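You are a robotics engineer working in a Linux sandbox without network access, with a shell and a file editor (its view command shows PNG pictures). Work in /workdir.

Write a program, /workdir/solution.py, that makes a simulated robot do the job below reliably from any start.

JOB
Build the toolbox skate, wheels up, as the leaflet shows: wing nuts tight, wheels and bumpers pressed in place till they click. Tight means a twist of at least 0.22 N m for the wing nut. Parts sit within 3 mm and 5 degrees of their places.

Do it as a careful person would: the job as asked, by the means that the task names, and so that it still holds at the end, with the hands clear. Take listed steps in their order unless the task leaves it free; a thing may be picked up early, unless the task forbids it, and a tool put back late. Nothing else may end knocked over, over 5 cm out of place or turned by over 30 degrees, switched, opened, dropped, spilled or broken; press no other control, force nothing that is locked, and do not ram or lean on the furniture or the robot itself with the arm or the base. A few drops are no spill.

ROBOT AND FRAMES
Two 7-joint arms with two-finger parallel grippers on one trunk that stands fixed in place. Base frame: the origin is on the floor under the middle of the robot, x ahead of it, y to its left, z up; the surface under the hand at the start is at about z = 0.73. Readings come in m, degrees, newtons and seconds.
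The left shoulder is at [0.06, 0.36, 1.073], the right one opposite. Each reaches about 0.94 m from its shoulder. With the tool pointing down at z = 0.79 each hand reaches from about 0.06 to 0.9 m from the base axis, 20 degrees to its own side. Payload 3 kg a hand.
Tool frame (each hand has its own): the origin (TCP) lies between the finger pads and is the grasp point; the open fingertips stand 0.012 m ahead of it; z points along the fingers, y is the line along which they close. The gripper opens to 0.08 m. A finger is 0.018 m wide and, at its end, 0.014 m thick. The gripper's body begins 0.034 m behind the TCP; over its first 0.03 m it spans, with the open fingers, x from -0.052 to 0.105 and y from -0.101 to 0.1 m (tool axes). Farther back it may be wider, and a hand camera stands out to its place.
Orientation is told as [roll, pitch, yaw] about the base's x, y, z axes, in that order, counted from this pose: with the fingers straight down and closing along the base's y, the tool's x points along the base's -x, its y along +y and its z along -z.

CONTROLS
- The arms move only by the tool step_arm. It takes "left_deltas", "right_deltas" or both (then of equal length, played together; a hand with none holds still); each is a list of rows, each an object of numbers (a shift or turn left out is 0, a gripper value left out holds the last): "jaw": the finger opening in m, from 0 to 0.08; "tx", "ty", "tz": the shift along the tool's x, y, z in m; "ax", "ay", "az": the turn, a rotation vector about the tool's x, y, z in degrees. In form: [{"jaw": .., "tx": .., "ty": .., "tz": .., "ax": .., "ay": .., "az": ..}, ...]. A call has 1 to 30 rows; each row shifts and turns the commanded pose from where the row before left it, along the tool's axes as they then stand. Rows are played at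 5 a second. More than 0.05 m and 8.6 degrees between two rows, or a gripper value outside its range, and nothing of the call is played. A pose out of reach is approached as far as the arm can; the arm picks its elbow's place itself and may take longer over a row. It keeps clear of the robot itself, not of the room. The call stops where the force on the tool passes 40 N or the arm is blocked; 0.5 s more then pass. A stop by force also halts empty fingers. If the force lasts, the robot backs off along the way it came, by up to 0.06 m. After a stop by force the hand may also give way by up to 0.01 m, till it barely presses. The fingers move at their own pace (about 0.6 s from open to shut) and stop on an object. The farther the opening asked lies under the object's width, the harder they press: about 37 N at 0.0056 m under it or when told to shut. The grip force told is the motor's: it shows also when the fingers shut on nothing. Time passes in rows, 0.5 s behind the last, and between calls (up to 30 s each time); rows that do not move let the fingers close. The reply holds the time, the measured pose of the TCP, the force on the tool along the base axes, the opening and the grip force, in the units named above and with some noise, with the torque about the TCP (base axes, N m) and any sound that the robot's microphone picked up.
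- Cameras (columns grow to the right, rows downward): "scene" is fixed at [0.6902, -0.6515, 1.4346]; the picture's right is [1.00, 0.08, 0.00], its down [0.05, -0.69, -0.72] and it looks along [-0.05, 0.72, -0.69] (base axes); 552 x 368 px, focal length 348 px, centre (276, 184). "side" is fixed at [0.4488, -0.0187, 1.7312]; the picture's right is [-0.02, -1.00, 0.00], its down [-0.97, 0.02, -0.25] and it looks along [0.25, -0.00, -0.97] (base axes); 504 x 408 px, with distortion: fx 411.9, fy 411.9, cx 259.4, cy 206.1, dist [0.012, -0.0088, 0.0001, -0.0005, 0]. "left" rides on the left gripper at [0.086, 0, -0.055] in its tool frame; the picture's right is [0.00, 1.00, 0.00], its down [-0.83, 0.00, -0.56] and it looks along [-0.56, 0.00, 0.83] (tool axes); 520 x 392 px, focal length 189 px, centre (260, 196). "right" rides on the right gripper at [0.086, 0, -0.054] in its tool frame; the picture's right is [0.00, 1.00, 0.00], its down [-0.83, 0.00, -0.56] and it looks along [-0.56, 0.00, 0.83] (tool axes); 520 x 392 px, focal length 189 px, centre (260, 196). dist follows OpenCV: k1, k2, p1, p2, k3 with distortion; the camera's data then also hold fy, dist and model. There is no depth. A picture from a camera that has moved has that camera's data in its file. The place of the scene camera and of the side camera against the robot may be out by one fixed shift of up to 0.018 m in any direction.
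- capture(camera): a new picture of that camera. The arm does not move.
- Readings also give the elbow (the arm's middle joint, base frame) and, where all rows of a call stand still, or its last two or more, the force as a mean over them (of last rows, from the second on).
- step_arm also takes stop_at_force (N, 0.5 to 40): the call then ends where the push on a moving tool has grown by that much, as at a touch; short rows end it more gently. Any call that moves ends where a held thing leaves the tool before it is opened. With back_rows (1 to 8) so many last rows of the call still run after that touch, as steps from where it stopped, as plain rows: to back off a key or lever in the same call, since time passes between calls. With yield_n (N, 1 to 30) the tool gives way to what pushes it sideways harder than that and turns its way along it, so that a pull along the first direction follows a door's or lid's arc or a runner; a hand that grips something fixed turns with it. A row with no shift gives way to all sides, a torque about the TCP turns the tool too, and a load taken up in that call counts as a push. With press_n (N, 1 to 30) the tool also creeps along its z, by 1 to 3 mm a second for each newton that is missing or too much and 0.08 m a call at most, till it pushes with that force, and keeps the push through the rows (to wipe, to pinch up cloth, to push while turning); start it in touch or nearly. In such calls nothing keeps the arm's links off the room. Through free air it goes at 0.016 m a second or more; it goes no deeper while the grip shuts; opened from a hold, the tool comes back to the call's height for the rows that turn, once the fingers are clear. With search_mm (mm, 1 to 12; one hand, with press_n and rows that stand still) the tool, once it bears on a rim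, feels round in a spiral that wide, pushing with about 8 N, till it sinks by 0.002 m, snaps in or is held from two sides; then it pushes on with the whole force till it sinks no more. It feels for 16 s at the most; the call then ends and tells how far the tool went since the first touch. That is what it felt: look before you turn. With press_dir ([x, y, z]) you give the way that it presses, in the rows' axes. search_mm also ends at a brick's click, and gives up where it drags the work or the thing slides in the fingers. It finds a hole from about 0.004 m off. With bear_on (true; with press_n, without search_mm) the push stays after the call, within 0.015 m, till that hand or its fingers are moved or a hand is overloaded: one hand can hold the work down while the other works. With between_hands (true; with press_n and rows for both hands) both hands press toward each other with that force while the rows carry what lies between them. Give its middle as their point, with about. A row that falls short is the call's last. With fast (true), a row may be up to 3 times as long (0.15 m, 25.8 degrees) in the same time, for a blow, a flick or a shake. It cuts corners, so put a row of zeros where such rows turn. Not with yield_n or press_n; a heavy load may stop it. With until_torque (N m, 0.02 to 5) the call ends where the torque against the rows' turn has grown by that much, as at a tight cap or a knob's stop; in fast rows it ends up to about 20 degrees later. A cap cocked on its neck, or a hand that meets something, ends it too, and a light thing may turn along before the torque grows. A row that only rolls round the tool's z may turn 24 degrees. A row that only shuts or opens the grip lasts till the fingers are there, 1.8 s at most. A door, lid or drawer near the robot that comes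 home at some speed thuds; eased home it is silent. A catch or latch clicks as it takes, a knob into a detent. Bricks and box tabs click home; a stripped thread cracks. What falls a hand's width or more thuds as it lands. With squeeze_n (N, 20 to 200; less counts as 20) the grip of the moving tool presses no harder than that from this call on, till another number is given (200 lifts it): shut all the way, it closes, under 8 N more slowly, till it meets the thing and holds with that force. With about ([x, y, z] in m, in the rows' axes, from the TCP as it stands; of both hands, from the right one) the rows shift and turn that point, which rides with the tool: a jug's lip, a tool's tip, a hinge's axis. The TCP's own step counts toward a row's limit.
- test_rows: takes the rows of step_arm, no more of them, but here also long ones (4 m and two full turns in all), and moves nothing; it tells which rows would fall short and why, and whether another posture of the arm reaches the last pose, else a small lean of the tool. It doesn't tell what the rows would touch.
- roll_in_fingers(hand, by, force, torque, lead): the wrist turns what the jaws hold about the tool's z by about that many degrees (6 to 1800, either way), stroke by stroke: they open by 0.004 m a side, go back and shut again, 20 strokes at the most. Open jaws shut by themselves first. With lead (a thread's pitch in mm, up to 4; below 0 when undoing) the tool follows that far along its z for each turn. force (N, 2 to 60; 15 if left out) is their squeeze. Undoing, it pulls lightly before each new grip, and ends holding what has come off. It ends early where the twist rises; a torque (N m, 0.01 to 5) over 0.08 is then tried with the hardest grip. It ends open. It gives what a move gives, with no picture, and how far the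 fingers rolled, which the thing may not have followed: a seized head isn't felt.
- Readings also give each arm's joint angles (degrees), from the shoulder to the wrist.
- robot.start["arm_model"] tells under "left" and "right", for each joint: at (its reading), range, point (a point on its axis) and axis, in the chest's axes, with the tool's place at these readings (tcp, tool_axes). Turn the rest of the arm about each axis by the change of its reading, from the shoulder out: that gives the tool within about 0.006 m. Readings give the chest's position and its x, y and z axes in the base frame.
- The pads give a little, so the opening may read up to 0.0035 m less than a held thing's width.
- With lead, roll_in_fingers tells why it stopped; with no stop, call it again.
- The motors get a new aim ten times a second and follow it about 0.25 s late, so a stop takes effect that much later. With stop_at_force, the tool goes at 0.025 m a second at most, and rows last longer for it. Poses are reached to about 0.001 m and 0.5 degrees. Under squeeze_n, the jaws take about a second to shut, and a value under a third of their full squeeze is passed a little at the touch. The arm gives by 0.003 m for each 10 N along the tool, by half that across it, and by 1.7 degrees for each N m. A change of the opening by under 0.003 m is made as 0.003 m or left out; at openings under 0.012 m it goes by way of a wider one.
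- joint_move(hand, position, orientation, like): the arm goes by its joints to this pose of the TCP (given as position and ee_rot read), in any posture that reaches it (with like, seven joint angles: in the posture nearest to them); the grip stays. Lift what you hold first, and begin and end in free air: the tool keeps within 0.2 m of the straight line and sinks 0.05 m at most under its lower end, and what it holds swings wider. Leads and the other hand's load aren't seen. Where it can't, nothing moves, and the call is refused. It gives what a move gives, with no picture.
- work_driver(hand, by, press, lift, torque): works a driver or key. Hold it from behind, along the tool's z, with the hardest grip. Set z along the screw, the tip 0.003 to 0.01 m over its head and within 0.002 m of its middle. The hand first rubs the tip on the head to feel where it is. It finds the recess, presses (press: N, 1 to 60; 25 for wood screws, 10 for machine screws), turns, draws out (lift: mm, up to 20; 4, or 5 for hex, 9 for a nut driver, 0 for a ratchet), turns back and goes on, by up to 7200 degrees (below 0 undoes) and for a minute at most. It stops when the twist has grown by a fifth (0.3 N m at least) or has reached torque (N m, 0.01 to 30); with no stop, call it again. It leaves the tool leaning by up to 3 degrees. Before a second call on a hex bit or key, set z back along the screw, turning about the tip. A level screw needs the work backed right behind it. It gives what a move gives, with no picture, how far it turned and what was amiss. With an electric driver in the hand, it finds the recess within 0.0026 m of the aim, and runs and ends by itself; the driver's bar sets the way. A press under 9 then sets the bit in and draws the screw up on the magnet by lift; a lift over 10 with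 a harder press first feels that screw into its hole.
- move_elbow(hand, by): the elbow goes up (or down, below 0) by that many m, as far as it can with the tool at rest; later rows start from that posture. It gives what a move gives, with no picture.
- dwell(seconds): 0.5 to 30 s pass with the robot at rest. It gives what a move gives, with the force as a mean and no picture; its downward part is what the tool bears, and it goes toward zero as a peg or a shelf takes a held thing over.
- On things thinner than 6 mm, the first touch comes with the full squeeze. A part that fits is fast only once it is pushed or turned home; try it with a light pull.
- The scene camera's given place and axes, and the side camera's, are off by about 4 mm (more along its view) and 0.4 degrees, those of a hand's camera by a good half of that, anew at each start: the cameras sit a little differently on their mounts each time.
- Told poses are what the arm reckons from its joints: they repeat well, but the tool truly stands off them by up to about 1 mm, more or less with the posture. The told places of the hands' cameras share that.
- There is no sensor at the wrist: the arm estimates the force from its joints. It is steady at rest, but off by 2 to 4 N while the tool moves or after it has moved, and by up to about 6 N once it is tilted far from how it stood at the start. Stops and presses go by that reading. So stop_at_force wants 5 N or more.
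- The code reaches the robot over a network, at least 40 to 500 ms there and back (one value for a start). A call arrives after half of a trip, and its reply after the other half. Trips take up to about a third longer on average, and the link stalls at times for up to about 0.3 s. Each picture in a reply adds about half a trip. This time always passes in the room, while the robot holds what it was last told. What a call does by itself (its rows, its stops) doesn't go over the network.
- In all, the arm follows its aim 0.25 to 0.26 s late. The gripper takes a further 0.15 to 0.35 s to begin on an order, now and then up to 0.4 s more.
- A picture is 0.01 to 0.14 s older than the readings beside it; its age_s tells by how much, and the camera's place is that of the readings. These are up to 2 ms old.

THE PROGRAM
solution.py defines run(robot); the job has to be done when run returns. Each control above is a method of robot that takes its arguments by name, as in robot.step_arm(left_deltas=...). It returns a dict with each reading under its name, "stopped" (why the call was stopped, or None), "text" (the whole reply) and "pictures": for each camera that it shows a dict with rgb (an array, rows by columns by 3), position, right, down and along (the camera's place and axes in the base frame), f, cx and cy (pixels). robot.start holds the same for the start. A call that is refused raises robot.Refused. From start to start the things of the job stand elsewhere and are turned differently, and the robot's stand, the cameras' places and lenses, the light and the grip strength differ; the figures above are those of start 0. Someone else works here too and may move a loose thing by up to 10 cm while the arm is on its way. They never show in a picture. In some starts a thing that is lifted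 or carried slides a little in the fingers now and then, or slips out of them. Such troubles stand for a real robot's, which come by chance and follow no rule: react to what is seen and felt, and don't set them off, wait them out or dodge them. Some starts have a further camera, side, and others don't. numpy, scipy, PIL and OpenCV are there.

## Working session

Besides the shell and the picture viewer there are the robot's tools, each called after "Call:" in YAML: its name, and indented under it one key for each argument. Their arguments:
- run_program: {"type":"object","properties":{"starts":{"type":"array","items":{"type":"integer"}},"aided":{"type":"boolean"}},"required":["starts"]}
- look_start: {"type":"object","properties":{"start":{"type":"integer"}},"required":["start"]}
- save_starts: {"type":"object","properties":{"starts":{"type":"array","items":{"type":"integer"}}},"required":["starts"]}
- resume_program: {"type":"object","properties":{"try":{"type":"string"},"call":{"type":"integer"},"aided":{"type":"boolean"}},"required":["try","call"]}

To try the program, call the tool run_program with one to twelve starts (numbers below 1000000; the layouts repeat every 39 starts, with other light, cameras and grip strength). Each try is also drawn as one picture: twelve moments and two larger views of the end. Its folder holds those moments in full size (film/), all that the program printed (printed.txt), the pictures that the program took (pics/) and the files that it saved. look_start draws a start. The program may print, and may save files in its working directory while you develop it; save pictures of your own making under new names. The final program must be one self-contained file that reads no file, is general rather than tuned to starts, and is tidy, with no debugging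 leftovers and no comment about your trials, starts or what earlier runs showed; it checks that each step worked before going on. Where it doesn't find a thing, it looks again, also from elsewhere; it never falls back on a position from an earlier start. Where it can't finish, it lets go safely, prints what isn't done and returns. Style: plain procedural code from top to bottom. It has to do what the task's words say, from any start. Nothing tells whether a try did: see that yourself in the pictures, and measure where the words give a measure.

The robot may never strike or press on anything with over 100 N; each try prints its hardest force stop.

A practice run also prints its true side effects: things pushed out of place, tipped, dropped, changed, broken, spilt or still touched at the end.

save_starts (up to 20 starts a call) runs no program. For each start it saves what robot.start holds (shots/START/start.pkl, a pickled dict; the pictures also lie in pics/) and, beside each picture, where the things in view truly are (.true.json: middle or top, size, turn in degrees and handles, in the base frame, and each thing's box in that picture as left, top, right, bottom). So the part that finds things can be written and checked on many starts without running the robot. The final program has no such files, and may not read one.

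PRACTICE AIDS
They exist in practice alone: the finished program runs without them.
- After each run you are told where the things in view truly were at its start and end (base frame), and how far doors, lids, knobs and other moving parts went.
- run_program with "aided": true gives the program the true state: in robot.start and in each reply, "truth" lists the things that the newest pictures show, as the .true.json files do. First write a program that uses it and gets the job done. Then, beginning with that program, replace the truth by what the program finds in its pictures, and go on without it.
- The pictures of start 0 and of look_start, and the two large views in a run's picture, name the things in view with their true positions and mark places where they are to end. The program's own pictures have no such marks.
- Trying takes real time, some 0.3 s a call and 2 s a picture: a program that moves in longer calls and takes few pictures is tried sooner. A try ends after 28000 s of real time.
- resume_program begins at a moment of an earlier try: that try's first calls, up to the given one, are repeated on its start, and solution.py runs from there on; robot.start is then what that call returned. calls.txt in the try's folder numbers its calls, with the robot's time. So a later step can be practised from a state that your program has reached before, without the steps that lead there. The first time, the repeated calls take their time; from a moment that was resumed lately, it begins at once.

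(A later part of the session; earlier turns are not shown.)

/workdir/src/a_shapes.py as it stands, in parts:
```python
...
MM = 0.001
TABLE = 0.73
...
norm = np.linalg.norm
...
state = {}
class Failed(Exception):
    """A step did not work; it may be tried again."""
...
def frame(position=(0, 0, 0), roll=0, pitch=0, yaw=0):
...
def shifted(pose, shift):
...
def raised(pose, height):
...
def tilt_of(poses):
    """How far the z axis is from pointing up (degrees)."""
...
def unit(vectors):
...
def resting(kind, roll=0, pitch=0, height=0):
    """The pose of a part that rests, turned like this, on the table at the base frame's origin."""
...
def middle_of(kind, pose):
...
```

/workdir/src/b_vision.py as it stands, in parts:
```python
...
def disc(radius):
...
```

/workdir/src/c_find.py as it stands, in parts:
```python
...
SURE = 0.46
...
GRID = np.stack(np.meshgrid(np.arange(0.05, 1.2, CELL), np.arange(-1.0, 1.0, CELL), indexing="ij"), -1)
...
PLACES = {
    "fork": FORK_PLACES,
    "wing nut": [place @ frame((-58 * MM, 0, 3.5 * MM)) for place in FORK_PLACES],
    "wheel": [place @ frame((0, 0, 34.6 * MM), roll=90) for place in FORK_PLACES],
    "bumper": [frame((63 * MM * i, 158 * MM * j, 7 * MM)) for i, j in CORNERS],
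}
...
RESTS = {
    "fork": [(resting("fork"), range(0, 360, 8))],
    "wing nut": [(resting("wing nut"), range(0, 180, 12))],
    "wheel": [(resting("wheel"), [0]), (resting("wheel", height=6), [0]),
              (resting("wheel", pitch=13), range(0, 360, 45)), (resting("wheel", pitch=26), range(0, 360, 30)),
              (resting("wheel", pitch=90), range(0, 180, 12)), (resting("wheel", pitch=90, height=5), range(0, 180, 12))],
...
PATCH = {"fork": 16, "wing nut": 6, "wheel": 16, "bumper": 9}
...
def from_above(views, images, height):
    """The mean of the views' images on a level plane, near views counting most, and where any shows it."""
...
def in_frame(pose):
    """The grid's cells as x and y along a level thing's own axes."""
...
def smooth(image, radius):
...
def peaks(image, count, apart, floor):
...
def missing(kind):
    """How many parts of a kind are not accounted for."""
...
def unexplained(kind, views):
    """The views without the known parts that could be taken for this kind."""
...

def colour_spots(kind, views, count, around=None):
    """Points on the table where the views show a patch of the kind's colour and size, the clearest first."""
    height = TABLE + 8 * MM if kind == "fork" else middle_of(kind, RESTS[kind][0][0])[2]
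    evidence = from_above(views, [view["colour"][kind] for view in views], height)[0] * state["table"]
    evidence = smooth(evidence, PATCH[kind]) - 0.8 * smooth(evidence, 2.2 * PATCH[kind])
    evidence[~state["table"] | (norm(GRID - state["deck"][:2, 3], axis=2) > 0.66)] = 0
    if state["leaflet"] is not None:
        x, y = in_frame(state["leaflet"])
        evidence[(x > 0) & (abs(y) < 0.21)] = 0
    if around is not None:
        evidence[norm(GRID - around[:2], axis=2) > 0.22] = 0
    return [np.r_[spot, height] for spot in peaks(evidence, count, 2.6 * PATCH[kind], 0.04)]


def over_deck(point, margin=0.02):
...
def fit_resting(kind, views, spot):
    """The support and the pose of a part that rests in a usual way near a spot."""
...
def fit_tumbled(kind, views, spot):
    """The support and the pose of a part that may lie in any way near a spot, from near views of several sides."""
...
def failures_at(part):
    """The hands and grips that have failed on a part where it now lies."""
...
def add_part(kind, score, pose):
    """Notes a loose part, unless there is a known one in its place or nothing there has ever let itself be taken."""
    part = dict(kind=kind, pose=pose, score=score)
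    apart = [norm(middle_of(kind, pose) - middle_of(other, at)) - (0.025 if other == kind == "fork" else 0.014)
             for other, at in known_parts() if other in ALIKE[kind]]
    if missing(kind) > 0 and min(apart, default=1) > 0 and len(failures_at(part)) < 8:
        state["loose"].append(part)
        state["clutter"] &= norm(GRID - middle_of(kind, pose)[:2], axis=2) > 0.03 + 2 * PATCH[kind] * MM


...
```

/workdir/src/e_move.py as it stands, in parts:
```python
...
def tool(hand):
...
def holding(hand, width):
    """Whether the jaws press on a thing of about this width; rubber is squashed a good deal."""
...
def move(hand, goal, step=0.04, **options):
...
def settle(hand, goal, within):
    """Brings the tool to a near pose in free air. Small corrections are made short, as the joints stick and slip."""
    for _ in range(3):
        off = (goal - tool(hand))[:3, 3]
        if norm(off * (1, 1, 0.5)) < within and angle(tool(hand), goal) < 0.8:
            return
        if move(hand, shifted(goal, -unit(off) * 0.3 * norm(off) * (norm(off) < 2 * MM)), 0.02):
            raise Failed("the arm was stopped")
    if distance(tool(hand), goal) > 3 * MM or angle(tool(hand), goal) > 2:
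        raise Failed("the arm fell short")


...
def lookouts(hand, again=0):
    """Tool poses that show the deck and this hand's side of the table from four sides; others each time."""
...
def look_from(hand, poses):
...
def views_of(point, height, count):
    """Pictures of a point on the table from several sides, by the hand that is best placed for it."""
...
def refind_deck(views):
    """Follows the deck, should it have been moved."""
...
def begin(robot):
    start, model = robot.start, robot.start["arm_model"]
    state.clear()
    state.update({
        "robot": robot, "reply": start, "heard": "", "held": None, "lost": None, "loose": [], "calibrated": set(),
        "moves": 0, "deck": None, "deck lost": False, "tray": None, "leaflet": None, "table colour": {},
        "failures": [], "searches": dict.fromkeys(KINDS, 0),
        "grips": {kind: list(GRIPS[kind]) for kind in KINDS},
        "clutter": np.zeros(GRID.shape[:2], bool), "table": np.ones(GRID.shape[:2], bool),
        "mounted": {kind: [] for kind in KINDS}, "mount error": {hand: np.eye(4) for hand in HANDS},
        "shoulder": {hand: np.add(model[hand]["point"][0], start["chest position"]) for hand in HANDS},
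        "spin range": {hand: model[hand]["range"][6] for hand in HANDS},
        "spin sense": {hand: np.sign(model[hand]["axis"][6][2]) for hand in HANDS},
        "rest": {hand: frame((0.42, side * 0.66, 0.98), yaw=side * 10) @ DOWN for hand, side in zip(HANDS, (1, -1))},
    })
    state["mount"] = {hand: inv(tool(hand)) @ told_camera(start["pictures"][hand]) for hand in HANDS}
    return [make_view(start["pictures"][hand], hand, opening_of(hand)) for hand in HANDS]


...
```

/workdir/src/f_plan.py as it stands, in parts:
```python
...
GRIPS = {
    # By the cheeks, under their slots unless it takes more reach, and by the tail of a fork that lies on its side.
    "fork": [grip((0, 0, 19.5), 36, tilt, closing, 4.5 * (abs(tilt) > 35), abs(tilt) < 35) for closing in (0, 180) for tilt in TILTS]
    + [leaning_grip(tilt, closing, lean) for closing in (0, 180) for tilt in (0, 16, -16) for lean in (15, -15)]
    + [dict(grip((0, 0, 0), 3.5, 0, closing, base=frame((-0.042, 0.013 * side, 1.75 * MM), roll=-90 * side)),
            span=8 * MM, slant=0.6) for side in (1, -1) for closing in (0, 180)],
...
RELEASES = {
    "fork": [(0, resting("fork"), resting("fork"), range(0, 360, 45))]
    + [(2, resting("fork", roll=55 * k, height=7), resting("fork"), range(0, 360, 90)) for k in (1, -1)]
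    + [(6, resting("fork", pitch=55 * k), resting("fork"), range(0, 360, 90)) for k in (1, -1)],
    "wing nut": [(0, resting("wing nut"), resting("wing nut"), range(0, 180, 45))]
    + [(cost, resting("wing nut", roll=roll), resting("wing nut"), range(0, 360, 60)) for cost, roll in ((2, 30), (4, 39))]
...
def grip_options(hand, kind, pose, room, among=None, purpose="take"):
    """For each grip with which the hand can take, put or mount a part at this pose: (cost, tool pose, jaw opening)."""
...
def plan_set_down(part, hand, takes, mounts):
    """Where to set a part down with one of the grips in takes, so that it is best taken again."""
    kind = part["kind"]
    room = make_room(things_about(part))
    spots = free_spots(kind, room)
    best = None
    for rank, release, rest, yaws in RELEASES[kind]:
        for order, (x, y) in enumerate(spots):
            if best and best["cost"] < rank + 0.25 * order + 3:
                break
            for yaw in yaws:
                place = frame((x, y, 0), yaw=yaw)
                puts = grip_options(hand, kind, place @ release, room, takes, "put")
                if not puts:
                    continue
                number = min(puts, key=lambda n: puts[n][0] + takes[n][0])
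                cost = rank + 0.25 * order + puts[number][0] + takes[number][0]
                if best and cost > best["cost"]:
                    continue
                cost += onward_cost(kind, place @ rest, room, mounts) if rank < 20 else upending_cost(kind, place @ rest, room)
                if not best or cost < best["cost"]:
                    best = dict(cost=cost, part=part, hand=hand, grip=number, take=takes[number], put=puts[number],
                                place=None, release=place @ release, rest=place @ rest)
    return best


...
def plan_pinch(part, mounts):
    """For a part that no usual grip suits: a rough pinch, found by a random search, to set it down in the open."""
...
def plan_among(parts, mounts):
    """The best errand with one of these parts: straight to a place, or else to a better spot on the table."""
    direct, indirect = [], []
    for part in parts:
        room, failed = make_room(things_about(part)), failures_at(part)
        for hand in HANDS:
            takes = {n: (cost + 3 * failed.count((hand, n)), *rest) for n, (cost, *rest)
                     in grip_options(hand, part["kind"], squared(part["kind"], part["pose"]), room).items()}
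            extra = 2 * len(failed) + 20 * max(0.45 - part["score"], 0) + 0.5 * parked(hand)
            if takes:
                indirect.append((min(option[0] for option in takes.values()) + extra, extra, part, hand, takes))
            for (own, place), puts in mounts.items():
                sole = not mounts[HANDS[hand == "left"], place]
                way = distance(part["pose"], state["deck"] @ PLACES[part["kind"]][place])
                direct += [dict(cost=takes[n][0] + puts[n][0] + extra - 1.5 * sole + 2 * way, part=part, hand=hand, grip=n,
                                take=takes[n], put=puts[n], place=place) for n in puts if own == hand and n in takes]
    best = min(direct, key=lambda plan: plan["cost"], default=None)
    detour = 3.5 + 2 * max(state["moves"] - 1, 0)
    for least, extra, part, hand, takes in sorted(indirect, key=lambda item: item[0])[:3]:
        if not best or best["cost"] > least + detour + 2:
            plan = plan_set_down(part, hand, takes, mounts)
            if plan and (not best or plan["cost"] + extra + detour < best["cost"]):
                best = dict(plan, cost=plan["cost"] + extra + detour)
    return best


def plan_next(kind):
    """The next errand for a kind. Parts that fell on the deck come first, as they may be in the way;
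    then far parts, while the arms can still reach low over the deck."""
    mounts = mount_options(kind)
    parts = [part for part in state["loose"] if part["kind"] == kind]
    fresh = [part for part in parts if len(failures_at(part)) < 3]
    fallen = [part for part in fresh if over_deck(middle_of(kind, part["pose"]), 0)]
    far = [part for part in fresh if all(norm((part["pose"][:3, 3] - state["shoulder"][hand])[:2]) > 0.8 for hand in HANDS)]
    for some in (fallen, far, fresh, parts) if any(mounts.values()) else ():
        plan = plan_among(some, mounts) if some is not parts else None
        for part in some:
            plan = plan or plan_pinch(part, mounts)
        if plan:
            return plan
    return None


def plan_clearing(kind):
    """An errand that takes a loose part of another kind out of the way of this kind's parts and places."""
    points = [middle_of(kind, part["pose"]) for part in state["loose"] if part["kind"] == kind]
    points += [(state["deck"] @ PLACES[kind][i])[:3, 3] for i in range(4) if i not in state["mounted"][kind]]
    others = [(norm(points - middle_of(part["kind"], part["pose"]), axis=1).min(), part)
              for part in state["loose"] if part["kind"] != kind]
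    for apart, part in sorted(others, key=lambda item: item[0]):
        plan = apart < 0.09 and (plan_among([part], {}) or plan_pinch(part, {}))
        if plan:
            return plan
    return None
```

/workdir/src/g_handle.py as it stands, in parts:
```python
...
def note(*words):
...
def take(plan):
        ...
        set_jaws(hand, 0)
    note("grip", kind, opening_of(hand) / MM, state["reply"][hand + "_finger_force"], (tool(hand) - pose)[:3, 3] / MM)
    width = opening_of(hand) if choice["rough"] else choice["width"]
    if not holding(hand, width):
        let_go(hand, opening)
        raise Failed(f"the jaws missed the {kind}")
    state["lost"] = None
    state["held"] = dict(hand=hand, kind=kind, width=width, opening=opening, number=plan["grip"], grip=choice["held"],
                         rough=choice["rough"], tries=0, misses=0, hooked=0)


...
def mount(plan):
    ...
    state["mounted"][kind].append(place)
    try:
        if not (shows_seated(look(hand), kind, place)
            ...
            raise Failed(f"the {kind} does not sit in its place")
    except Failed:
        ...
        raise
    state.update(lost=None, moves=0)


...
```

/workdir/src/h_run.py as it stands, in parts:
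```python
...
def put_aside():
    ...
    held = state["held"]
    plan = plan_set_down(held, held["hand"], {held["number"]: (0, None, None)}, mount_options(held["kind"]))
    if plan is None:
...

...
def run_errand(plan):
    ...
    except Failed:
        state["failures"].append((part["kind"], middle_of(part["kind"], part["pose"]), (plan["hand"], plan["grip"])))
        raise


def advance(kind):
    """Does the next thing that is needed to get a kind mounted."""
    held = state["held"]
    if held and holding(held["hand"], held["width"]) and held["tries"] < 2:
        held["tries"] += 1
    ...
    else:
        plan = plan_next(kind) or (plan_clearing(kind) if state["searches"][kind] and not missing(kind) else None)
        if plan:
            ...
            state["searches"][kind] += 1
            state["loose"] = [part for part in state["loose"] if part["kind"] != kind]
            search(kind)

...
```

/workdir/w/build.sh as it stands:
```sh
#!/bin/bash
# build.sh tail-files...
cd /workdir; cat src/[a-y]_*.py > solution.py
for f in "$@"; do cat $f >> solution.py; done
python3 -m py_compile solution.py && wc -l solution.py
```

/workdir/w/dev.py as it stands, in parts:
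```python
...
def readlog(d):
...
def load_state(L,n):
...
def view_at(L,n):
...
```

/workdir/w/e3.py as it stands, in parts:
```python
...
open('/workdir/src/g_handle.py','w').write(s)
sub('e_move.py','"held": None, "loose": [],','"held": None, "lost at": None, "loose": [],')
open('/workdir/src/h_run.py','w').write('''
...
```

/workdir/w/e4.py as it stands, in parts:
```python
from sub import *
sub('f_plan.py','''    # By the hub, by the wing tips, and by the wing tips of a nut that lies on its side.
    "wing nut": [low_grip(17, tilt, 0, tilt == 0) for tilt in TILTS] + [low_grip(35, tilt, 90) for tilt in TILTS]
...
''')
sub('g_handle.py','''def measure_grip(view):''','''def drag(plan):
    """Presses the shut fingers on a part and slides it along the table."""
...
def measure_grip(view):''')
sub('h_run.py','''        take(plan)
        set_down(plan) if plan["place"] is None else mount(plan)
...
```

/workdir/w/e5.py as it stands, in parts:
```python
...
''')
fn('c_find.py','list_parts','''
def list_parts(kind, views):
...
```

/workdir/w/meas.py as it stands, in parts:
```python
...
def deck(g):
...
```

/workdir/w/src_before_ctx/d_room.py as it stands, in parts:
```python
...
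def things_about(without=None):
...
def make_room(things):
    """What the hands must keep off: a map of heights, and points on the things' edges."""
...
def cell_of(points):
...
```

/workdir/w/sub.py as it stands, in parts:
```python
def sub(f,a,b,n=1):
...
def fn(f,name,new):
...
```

View /workdir/w/m.png

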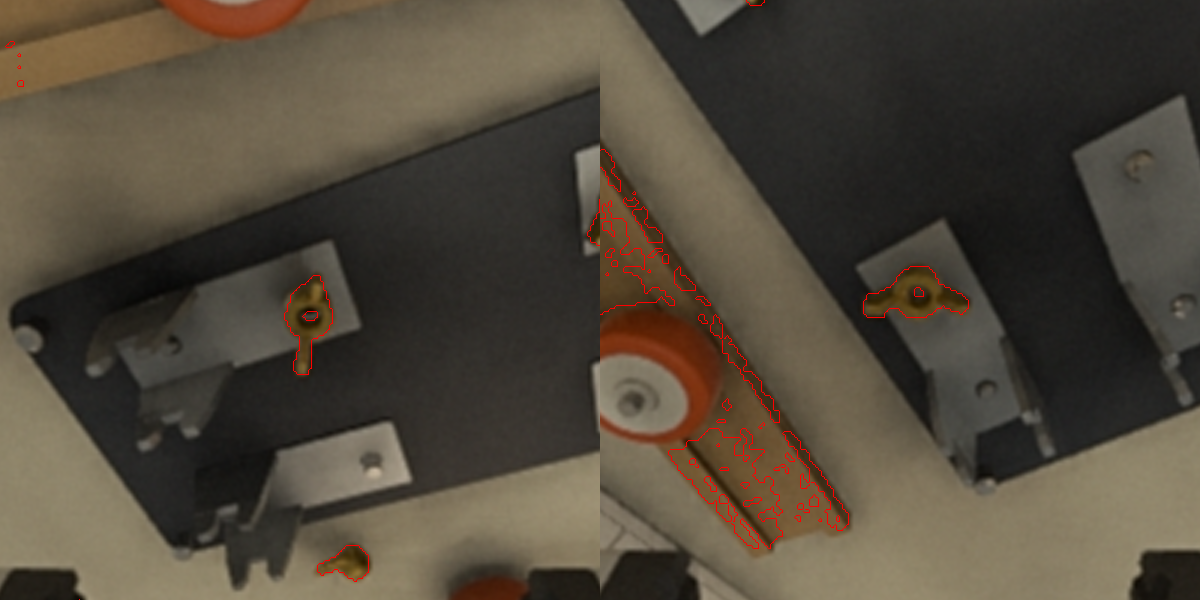

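```bash
cd /workdir/src; cat > /tmp/e1.py <<'E'
from sub import *
fn('c_find.py','colour_spots','''
def colour_spots(kind, views, count, around=None, rises=(0,)):
    """Points where the views show a patch of the kind's colour and size, the clearest and nearest first.
    On the deck they are looked for at each of the rises over the table."""
    low = TABLE + 8 * MM if kind == "fork" else middle_of(kind, RESTS[kind][0][0])[2]
    x, y = in_frame(state["deck"])
    levels = []
    for rise in rises:
        evidence = from_above(views, [view["colour"][kind] for view in views], low + rise)[0] * state["table"]
        evidence = smooth(evidence, PATCH[kind]) - 0.8 * smooth(evidence, 2.2 * PATCH[kind])
        levels.append(evidence * ((abs(x) < 0.085) & (abs(y) < 0.18) | (rise == 0)))
    evidence, heights = np.max(levels, axis=0), low + np.array(rises)[np.argmax(levels, axis=0)]
    evidence[~state["table"] | (norm(GRID - state["deck"][:2, 3], axis=2) > 0.66)] = 0
    if state["leaflet"] is not None:
        x, y = in_frame(state["leaflet"])
        evidence[(x > 0) & (abs(y) < 0.21)] = 0
    if around is not None:
        away = norm(GRID - around[:2], axis=2)
        evidence *= (away < 0.22) * (1 - 2 * away)
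    return [np.r_[spot, heights[tuple(cell_of(spot))]] for spot in peaks(evidence, count, 2.6 * PATCH[kind], 0.04)]
''')
fn('e_move.py','search','''
def ranked_spots(kind, views, around):
    """Where missing parts may lie, as (support, pose, spot). Clear sightings come first; spots on clutter,
    on the tray's wood or already looked at in vain come last."""
    tray = make_room([("tray", state["tray"])] if state["tray"] is not None else [])["heights"] > TABLE + 1 * MM
    doubts = cv2.dilate((tray | ~state["table"]).astype(np.uint8), disc(6))
    for spot in state["in vain"] if around is None else ():
        doubts += norm(GRID - spot[:2], axis=2) < 0.02
    spots = sorted(colour_spots(kind, views, 16, around, (0, 10 * MM, 20 * MM)), key=lambda spot: doubts[tuple(cell_of(spot))])
    return sorted([(*fit_resting(kind, views, spot), spot) for spot in spots], key=lambda item: -max(item[0], SURE))


def search(kind, around=None):
    """Looks for the missing parts of a kind: round a point, or else all over the table."""
    if around is not None:
        views = views_of(around, 0.15, 2)
    else:
        views = [view for hand in sorted(HANDS, key=parked)
                 for view in look_from(hand, lookouts(hand, state["searches"][kind]))]
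        refind_deck(views)
    if not views or missing(kind) <= 0:
        return
    found = []
    for score, pose, spot in ranked_spots(kind, unexplained(kind, views), around)[:8 if around is None else 4]:
        if missing(kind) <= 0 or any(norm((spot - at)[:2]) < (2 * PATCH[kind] + 14) * MM for at in found):
            continue
        note("spot", kind, spot, score)
        if score < 0.68 or over_deck(spot):
            score, pose = look_closely(kind, spot)
        if score > SURE and add_part(kind, score, pose):
            found.append(middle_of(kind, pose))
        else:
            state["in vain"].append(spot)


def look_closely(kind, spot):
    """The support and the pose of a part that may lie in any way at a spot."""
    near = unexplained(kind, views_of(spot, 0.085, 3))
    if len(near) < 2:
        return 0, None
    usual, tumbled = fit_resting(kind, near, spot), fit_tumbled(kind, near, spot)
    note("tumbled", usual[0], tumbled[0], middle_of(kind, tumbled[1]) * 1000, tilt_of(tumbled[1]))
    return usual if usual[0] > tumbled[0] - 0.04 else tumbled
''')
sub('c_find.py','''    if missing(kind) > 0 and min(apart, default=1) > 0 and len(failures_at(part)) < 8:
        state["loose"].append(part)
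        state["clutter"] &= norm(GRID - middle_of(kind, pose)[:2], axis=2) > 0.03 + 2 * PATCH[kind] * MM
''','''    new = missing(kind) > 0 and min(apart, default=1) > 0 and len(failures_at(part)) < 8
    if new:
        state["loose"].append(part)
        state["clutter"] &= norm(GRID - middle_of(kind, pose)[:2], axis=2) > 0.03 + 2 * PATCH[kind] * MM
    return new
''')
sub('e_move.py','''"failures": [], "searches"''','''"failures": [], "refusals": [], "in vain": [], "searches"''')
sub('g_handle.py','''    state.update(lost=None, moves=0)
''','''    state.update({"lost": None, "moves": 0, "in vain": []})
''')
fn('f_plan.py','mount_options','''
def mount_options(kind, without=None):
    """The grips with which each hand can reach each open place, save those that have refused a part too often."""
    room = make_room(things_about(without))
    places = [i for i in range(4) if i not in state["mounted"][kind] and state["refusals"].count((kind, i)) < 8]
    return {(hand, place): grip_options(hand, kind, state["deck"] @ PLACES[kind][place], room, purpose="mount")
            for hand in HANDS for place in places}
''')
sub('f_plan.py','''                direct += [dict(cost=takes[n][0] + puts[n][0] + extra - 1.5 * sole + 2 * way, part=part, hand=hand, grip=n,
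''','''                dislike = extra - 1.5 * sole + 2 * way + state["refusals"].count((part["kind"], place))
                direct += [dict(cost=takes[n][0] + puts[n][0] + dislike, part=part, hand=hand, grip=n,
''')
fn('f_plan.py','plan_next','''
def plan_next(kind):
    """The next errand for a kind. Parts that fell on the deck come first, as they may be in the way;
    then far parts, while the arms can still reach low over the deck."""
    parts = [part for part in state["loose"] if part["kind"] == kind]
    fresh = [part for part in parts if len(failures_at(part)) < 3]
    for part in fresh:
        if over_deck(middle_of(kind, part["pose"])):
            mounts = mount_options(kind, part)
            plan = plan_among([part], mounts) or plan_pinch(part, mounts)
            if plan:
                return plan
    mounts = mount_options(kind)
    far = [part for part in fresh if all(norm((part["pose"][:3, 3] - state["shoulder"][hand])[:2]) > 0.8 for hand in HANDS)]
    for some in (far, fresh, parts) if any(mounts.values()) else ():
        plan = plan_among(some, mounts) if some is not parts else None
        for part in some:
            plan = plan or plan_pinch(part, mounts)
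        if plan:
            return plan
    return None
''')
sub('f_plan.py','''              for part in state["loose"] if part["kind"] != kind]
''','''              for part in state["loose"] if part["kind"] != kind or over_deck(middle_of(kind, part["pose"]), 0.06)]
''')
sub('f_plan.py','''def plan_clearing(kind):
    """An errand that takes a loose part of another kind out of the way of this kind's parts and places."""''','''def plan_clearing(kind):
    """An errand that takes a loose part out of the way of this kind's parts and places."""''')
sub('f_plan.py','''    best = None
    for rank, release, rest, yaws in RELEASES[kind]:
''','''    releases = RELEASES[kind]
    if "pose" in part and over_deck(middle_of(kind, part["pose"]), 0.06):  # If nothing else suits: as it lies now.
        pitch, roll = Rotation.from_matrix(part["pose"][:3, :3]).as_euler("ZYX", degrees=True)[1:]
        releases = releases + [(40, resting(kind, roll, pitch, 4), resting(kind, roll, pitch), range(0, 360, 45))]
    best = None
    for rank, release, rest, yaws in releases:
''')
sub('h_run.py','''(plan["hand"], plan["grip"])))
        raise
''','''(plan["hand"], plan["grip"])))
        held = state["held"]
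        if plan["place"] is not None and held and holding(held["hand"], held["width"]):
            state["refusals"].append((part["kind"], plan["place"]))
            if missing(part["kind"]):  # One that was lost may lie there.
                state["lost"] = (part["kind"], (state["deck"] @ PLACES[part["kind"]][plan["place"]])[:3, 3])
        raise
''')
E
PYTHONPATH=/workdir/w python3 /tmp/e1.py; grep -n "def frame" -A8 a_shapes.py; cd ../w; cat > t53.py <<'E'
exec(open('dev.py').read())
import collections
for d in sorted(glob.glob('/workdir/runs/040_*'))+sorted(glob.glob('/workdir/runs/038_*')):
    L=readlog(os.path.basename(d));o=[]
    for n,name,k,r in L:
        if name!='step_arm': continue
        h='left' if 'left_deltas' in k else 'right';rows=k[h+'_deltas']
        if len(k)==1 and len(rows)<=3 and not any('jaw' in x for x in rows) and all(rows):
            f=norm(r[h+'_force'])
            if f>10: o.append((n,round(f),round(r[h+'_gripper_width']*1000),round(r[h+'_finger_force']),round(r[h+'_position'][2]*1000)))
    print(os.path.basename(d),[x for x in o if not (x[2]==16 and x[3]>30)])
E
python3 t53.py
```

```text
32:def frame(position=(0, 0, 0), roll=0, pitch=0, yaw=0):
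33-    pose = np.eye(4)
34-    pose[:3, :3] = Rotation.from_euler("xyz", [roll, pitch, yaw], degrees=True).as_matrix()
35-    pose[:3, 3] = position
36-    return pose
37-
38-
39-def twist(shift_and_turn):
40-    pose = np.eye(4)
040_start147 []
040_start161 [(147, 12, 15, 40, 763)]
040_start163 [(203, 10, 15, 32, 764)]
040_start166 []
040_start168 []
040_start170 []
040_start172 []
040_start175 [(127, 12, 15, 30, 764), (205, 12, 15, 30, 765)]
038_start146 [(171, 12, 15, 42, 764)]
038_start147 [(66, 18, 36, 27, 785), (68, 19, 36, 27, 798), (129, 14, 37, 27, 780), (130, 19, 37, 27, 780)]
038_start149 []
038_start150 []
038_start151 [(213, 13, 15, 32, 763)]
038_start153 []
038_start154 []
038_start160 []
```

```bash
cd /workdir/src; cat > /tmp/e2.py <<'E'
from sub import *
sub('f_plan.py','''    if "pose" in part and over_deck(middle_of(kind, part["pose"]), 0.06):  # If nothing else suits: as it lies now.
''','''    if min(takes) >= len(GRIPS[kind]):  # If nothing else suits a pinch, the part is set down as it lay.
''')
sub('g_handle.py','''                         rough=choice["rough"], tries=0, misses=0, hooked=0)''','''                         pose=part["pose"], rough=choice["rough"], tries=0, misses=0, hooked=0)''')
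sub('e_move.py','''        if move(hand, shifted(goal, -unit(off) * 0.3 * norm(off) * (norm(off) < 2 * MM)), 0.02):
            raise Failed("the arm was stopped")
''','''        stopped = move(hand, shifted(goal, -unit(off) * 0.3 * norm(off) * (norm(off) < 2 * MM)), 0.02)
        if stopped or norm(state["reply"][hand + "_force"]) > 20:
            move(hand, raised(tool(hand), 0.02), 0.01)
            raise Failed("the hand met something")
''')
E
PYTHONPATH=/workdir/w python3 /tmp/e2.py; cd ../w; cat > t54.py <<'E'
exec(open('dev.py').read())
def show(p): return p and (round(p['cost'],1),p['hand'],p['grip'],p['place'],p['place'] is None and round(tilt_of(p['release'])),round(tilt_of(p['take'][1])),round(p['take'][2]*1000))
which=sys.argv[1]
if which=='a':
  for run,n,kind in (('042_start176',92,'fork'),('042_start179',220,'fork'),('042_start181',315,'wing nut')):
    L=readlog(run);load_state(L,n);t=time.time()
    print(run,show(plan_next(kind)),round(time.time()-t),flush=True)
  L=readlog('042_start177');load_state(L,239);kind='wing nut';state['held']=None
  print([(round(s,2),np.round(at,3)) for s,p,at in ranked_spots(kind,unexplained(kind,[view_at(L,n) for n in (243,245)]),np.array([.635,-.105,.74]))][:5])
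else:
  L=readlog('042_start181');load_state(L,315);kind='wing nut';part=state['loose'][-1]
  for roll in (127,180):
    for yaw in (0,90,200):
        part['pose']=frame((0.42,-0.03,0),yaw=yaw)@resting(kind,roll);t=time.time()
        print(roll,yaw,show(plan_next(kind)),round(time.time()-t),flush=True)
E
python3 t54.py a > /tmp/a.txt 2>&1 & python3 t54.py b; wait; cat /tmp/a.txt
```

```text
127 0 (np.float64(28.5), 'right', 92, None, 90, 152, 49) 22
127 90 (np.float64(25.1), 'right', 93, None, 90, 154, 55) 24
127 200 (np.float64(24.7), 'right', 94, None, 90, 155, 43) 24
180 0 (np.float64(68.5), 'right', 95, None, 180, 131, 41) 24
180 90 (np.float64(68.4), 'right', 96, None, 180, 132, 31) 23
180 200 (np.float64(68.8), 'right', 97, None, 180, 131, 52) 24
042_start176 (np.float64(1.9), 'left', 33, 0, False, 173, 54) 1
042_start179 (np.float64(2.1), 'right', 33, 3, False, 173, 54) 0
042_start181 (np.float64(58.7), 'right', 92, None, 127, 154, 79) 34
[(np.float64(0.42), array([ 0.635, -0.108,  0.759])), (np.float64(0.4), array([ 0.63 , -0.093,  0.739])), (np.float64(0.21), array([ 0.648, -0.098,  0.739])), (np.float64(0.16), array([ 0.75 , -0.188,  0.739])), (np.float64(0.18), array([ 0.755, -0.17 ,  0.739]))]
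```

```bash
cd /workdir; w/build.sh w/logger.py w/tail.py w/x6.py; cat w/fs.py
```

```text
2138 solution.py
exec(open('dev.py').read())
for d in sys.argv[1:]:
    for n,name,k,r in readlog(d):
        s=r.get('stopped')
        if s and not any(w in s for w in('as much as was asked','torque grew','it sank')): print(d,n,name,{x:y for x,y in k.items() if 'deltas' not in x},s[:200])
        if r.get('heard') and r['heard']!='snap': print(d,n,'HEARD',r['heard'])
```

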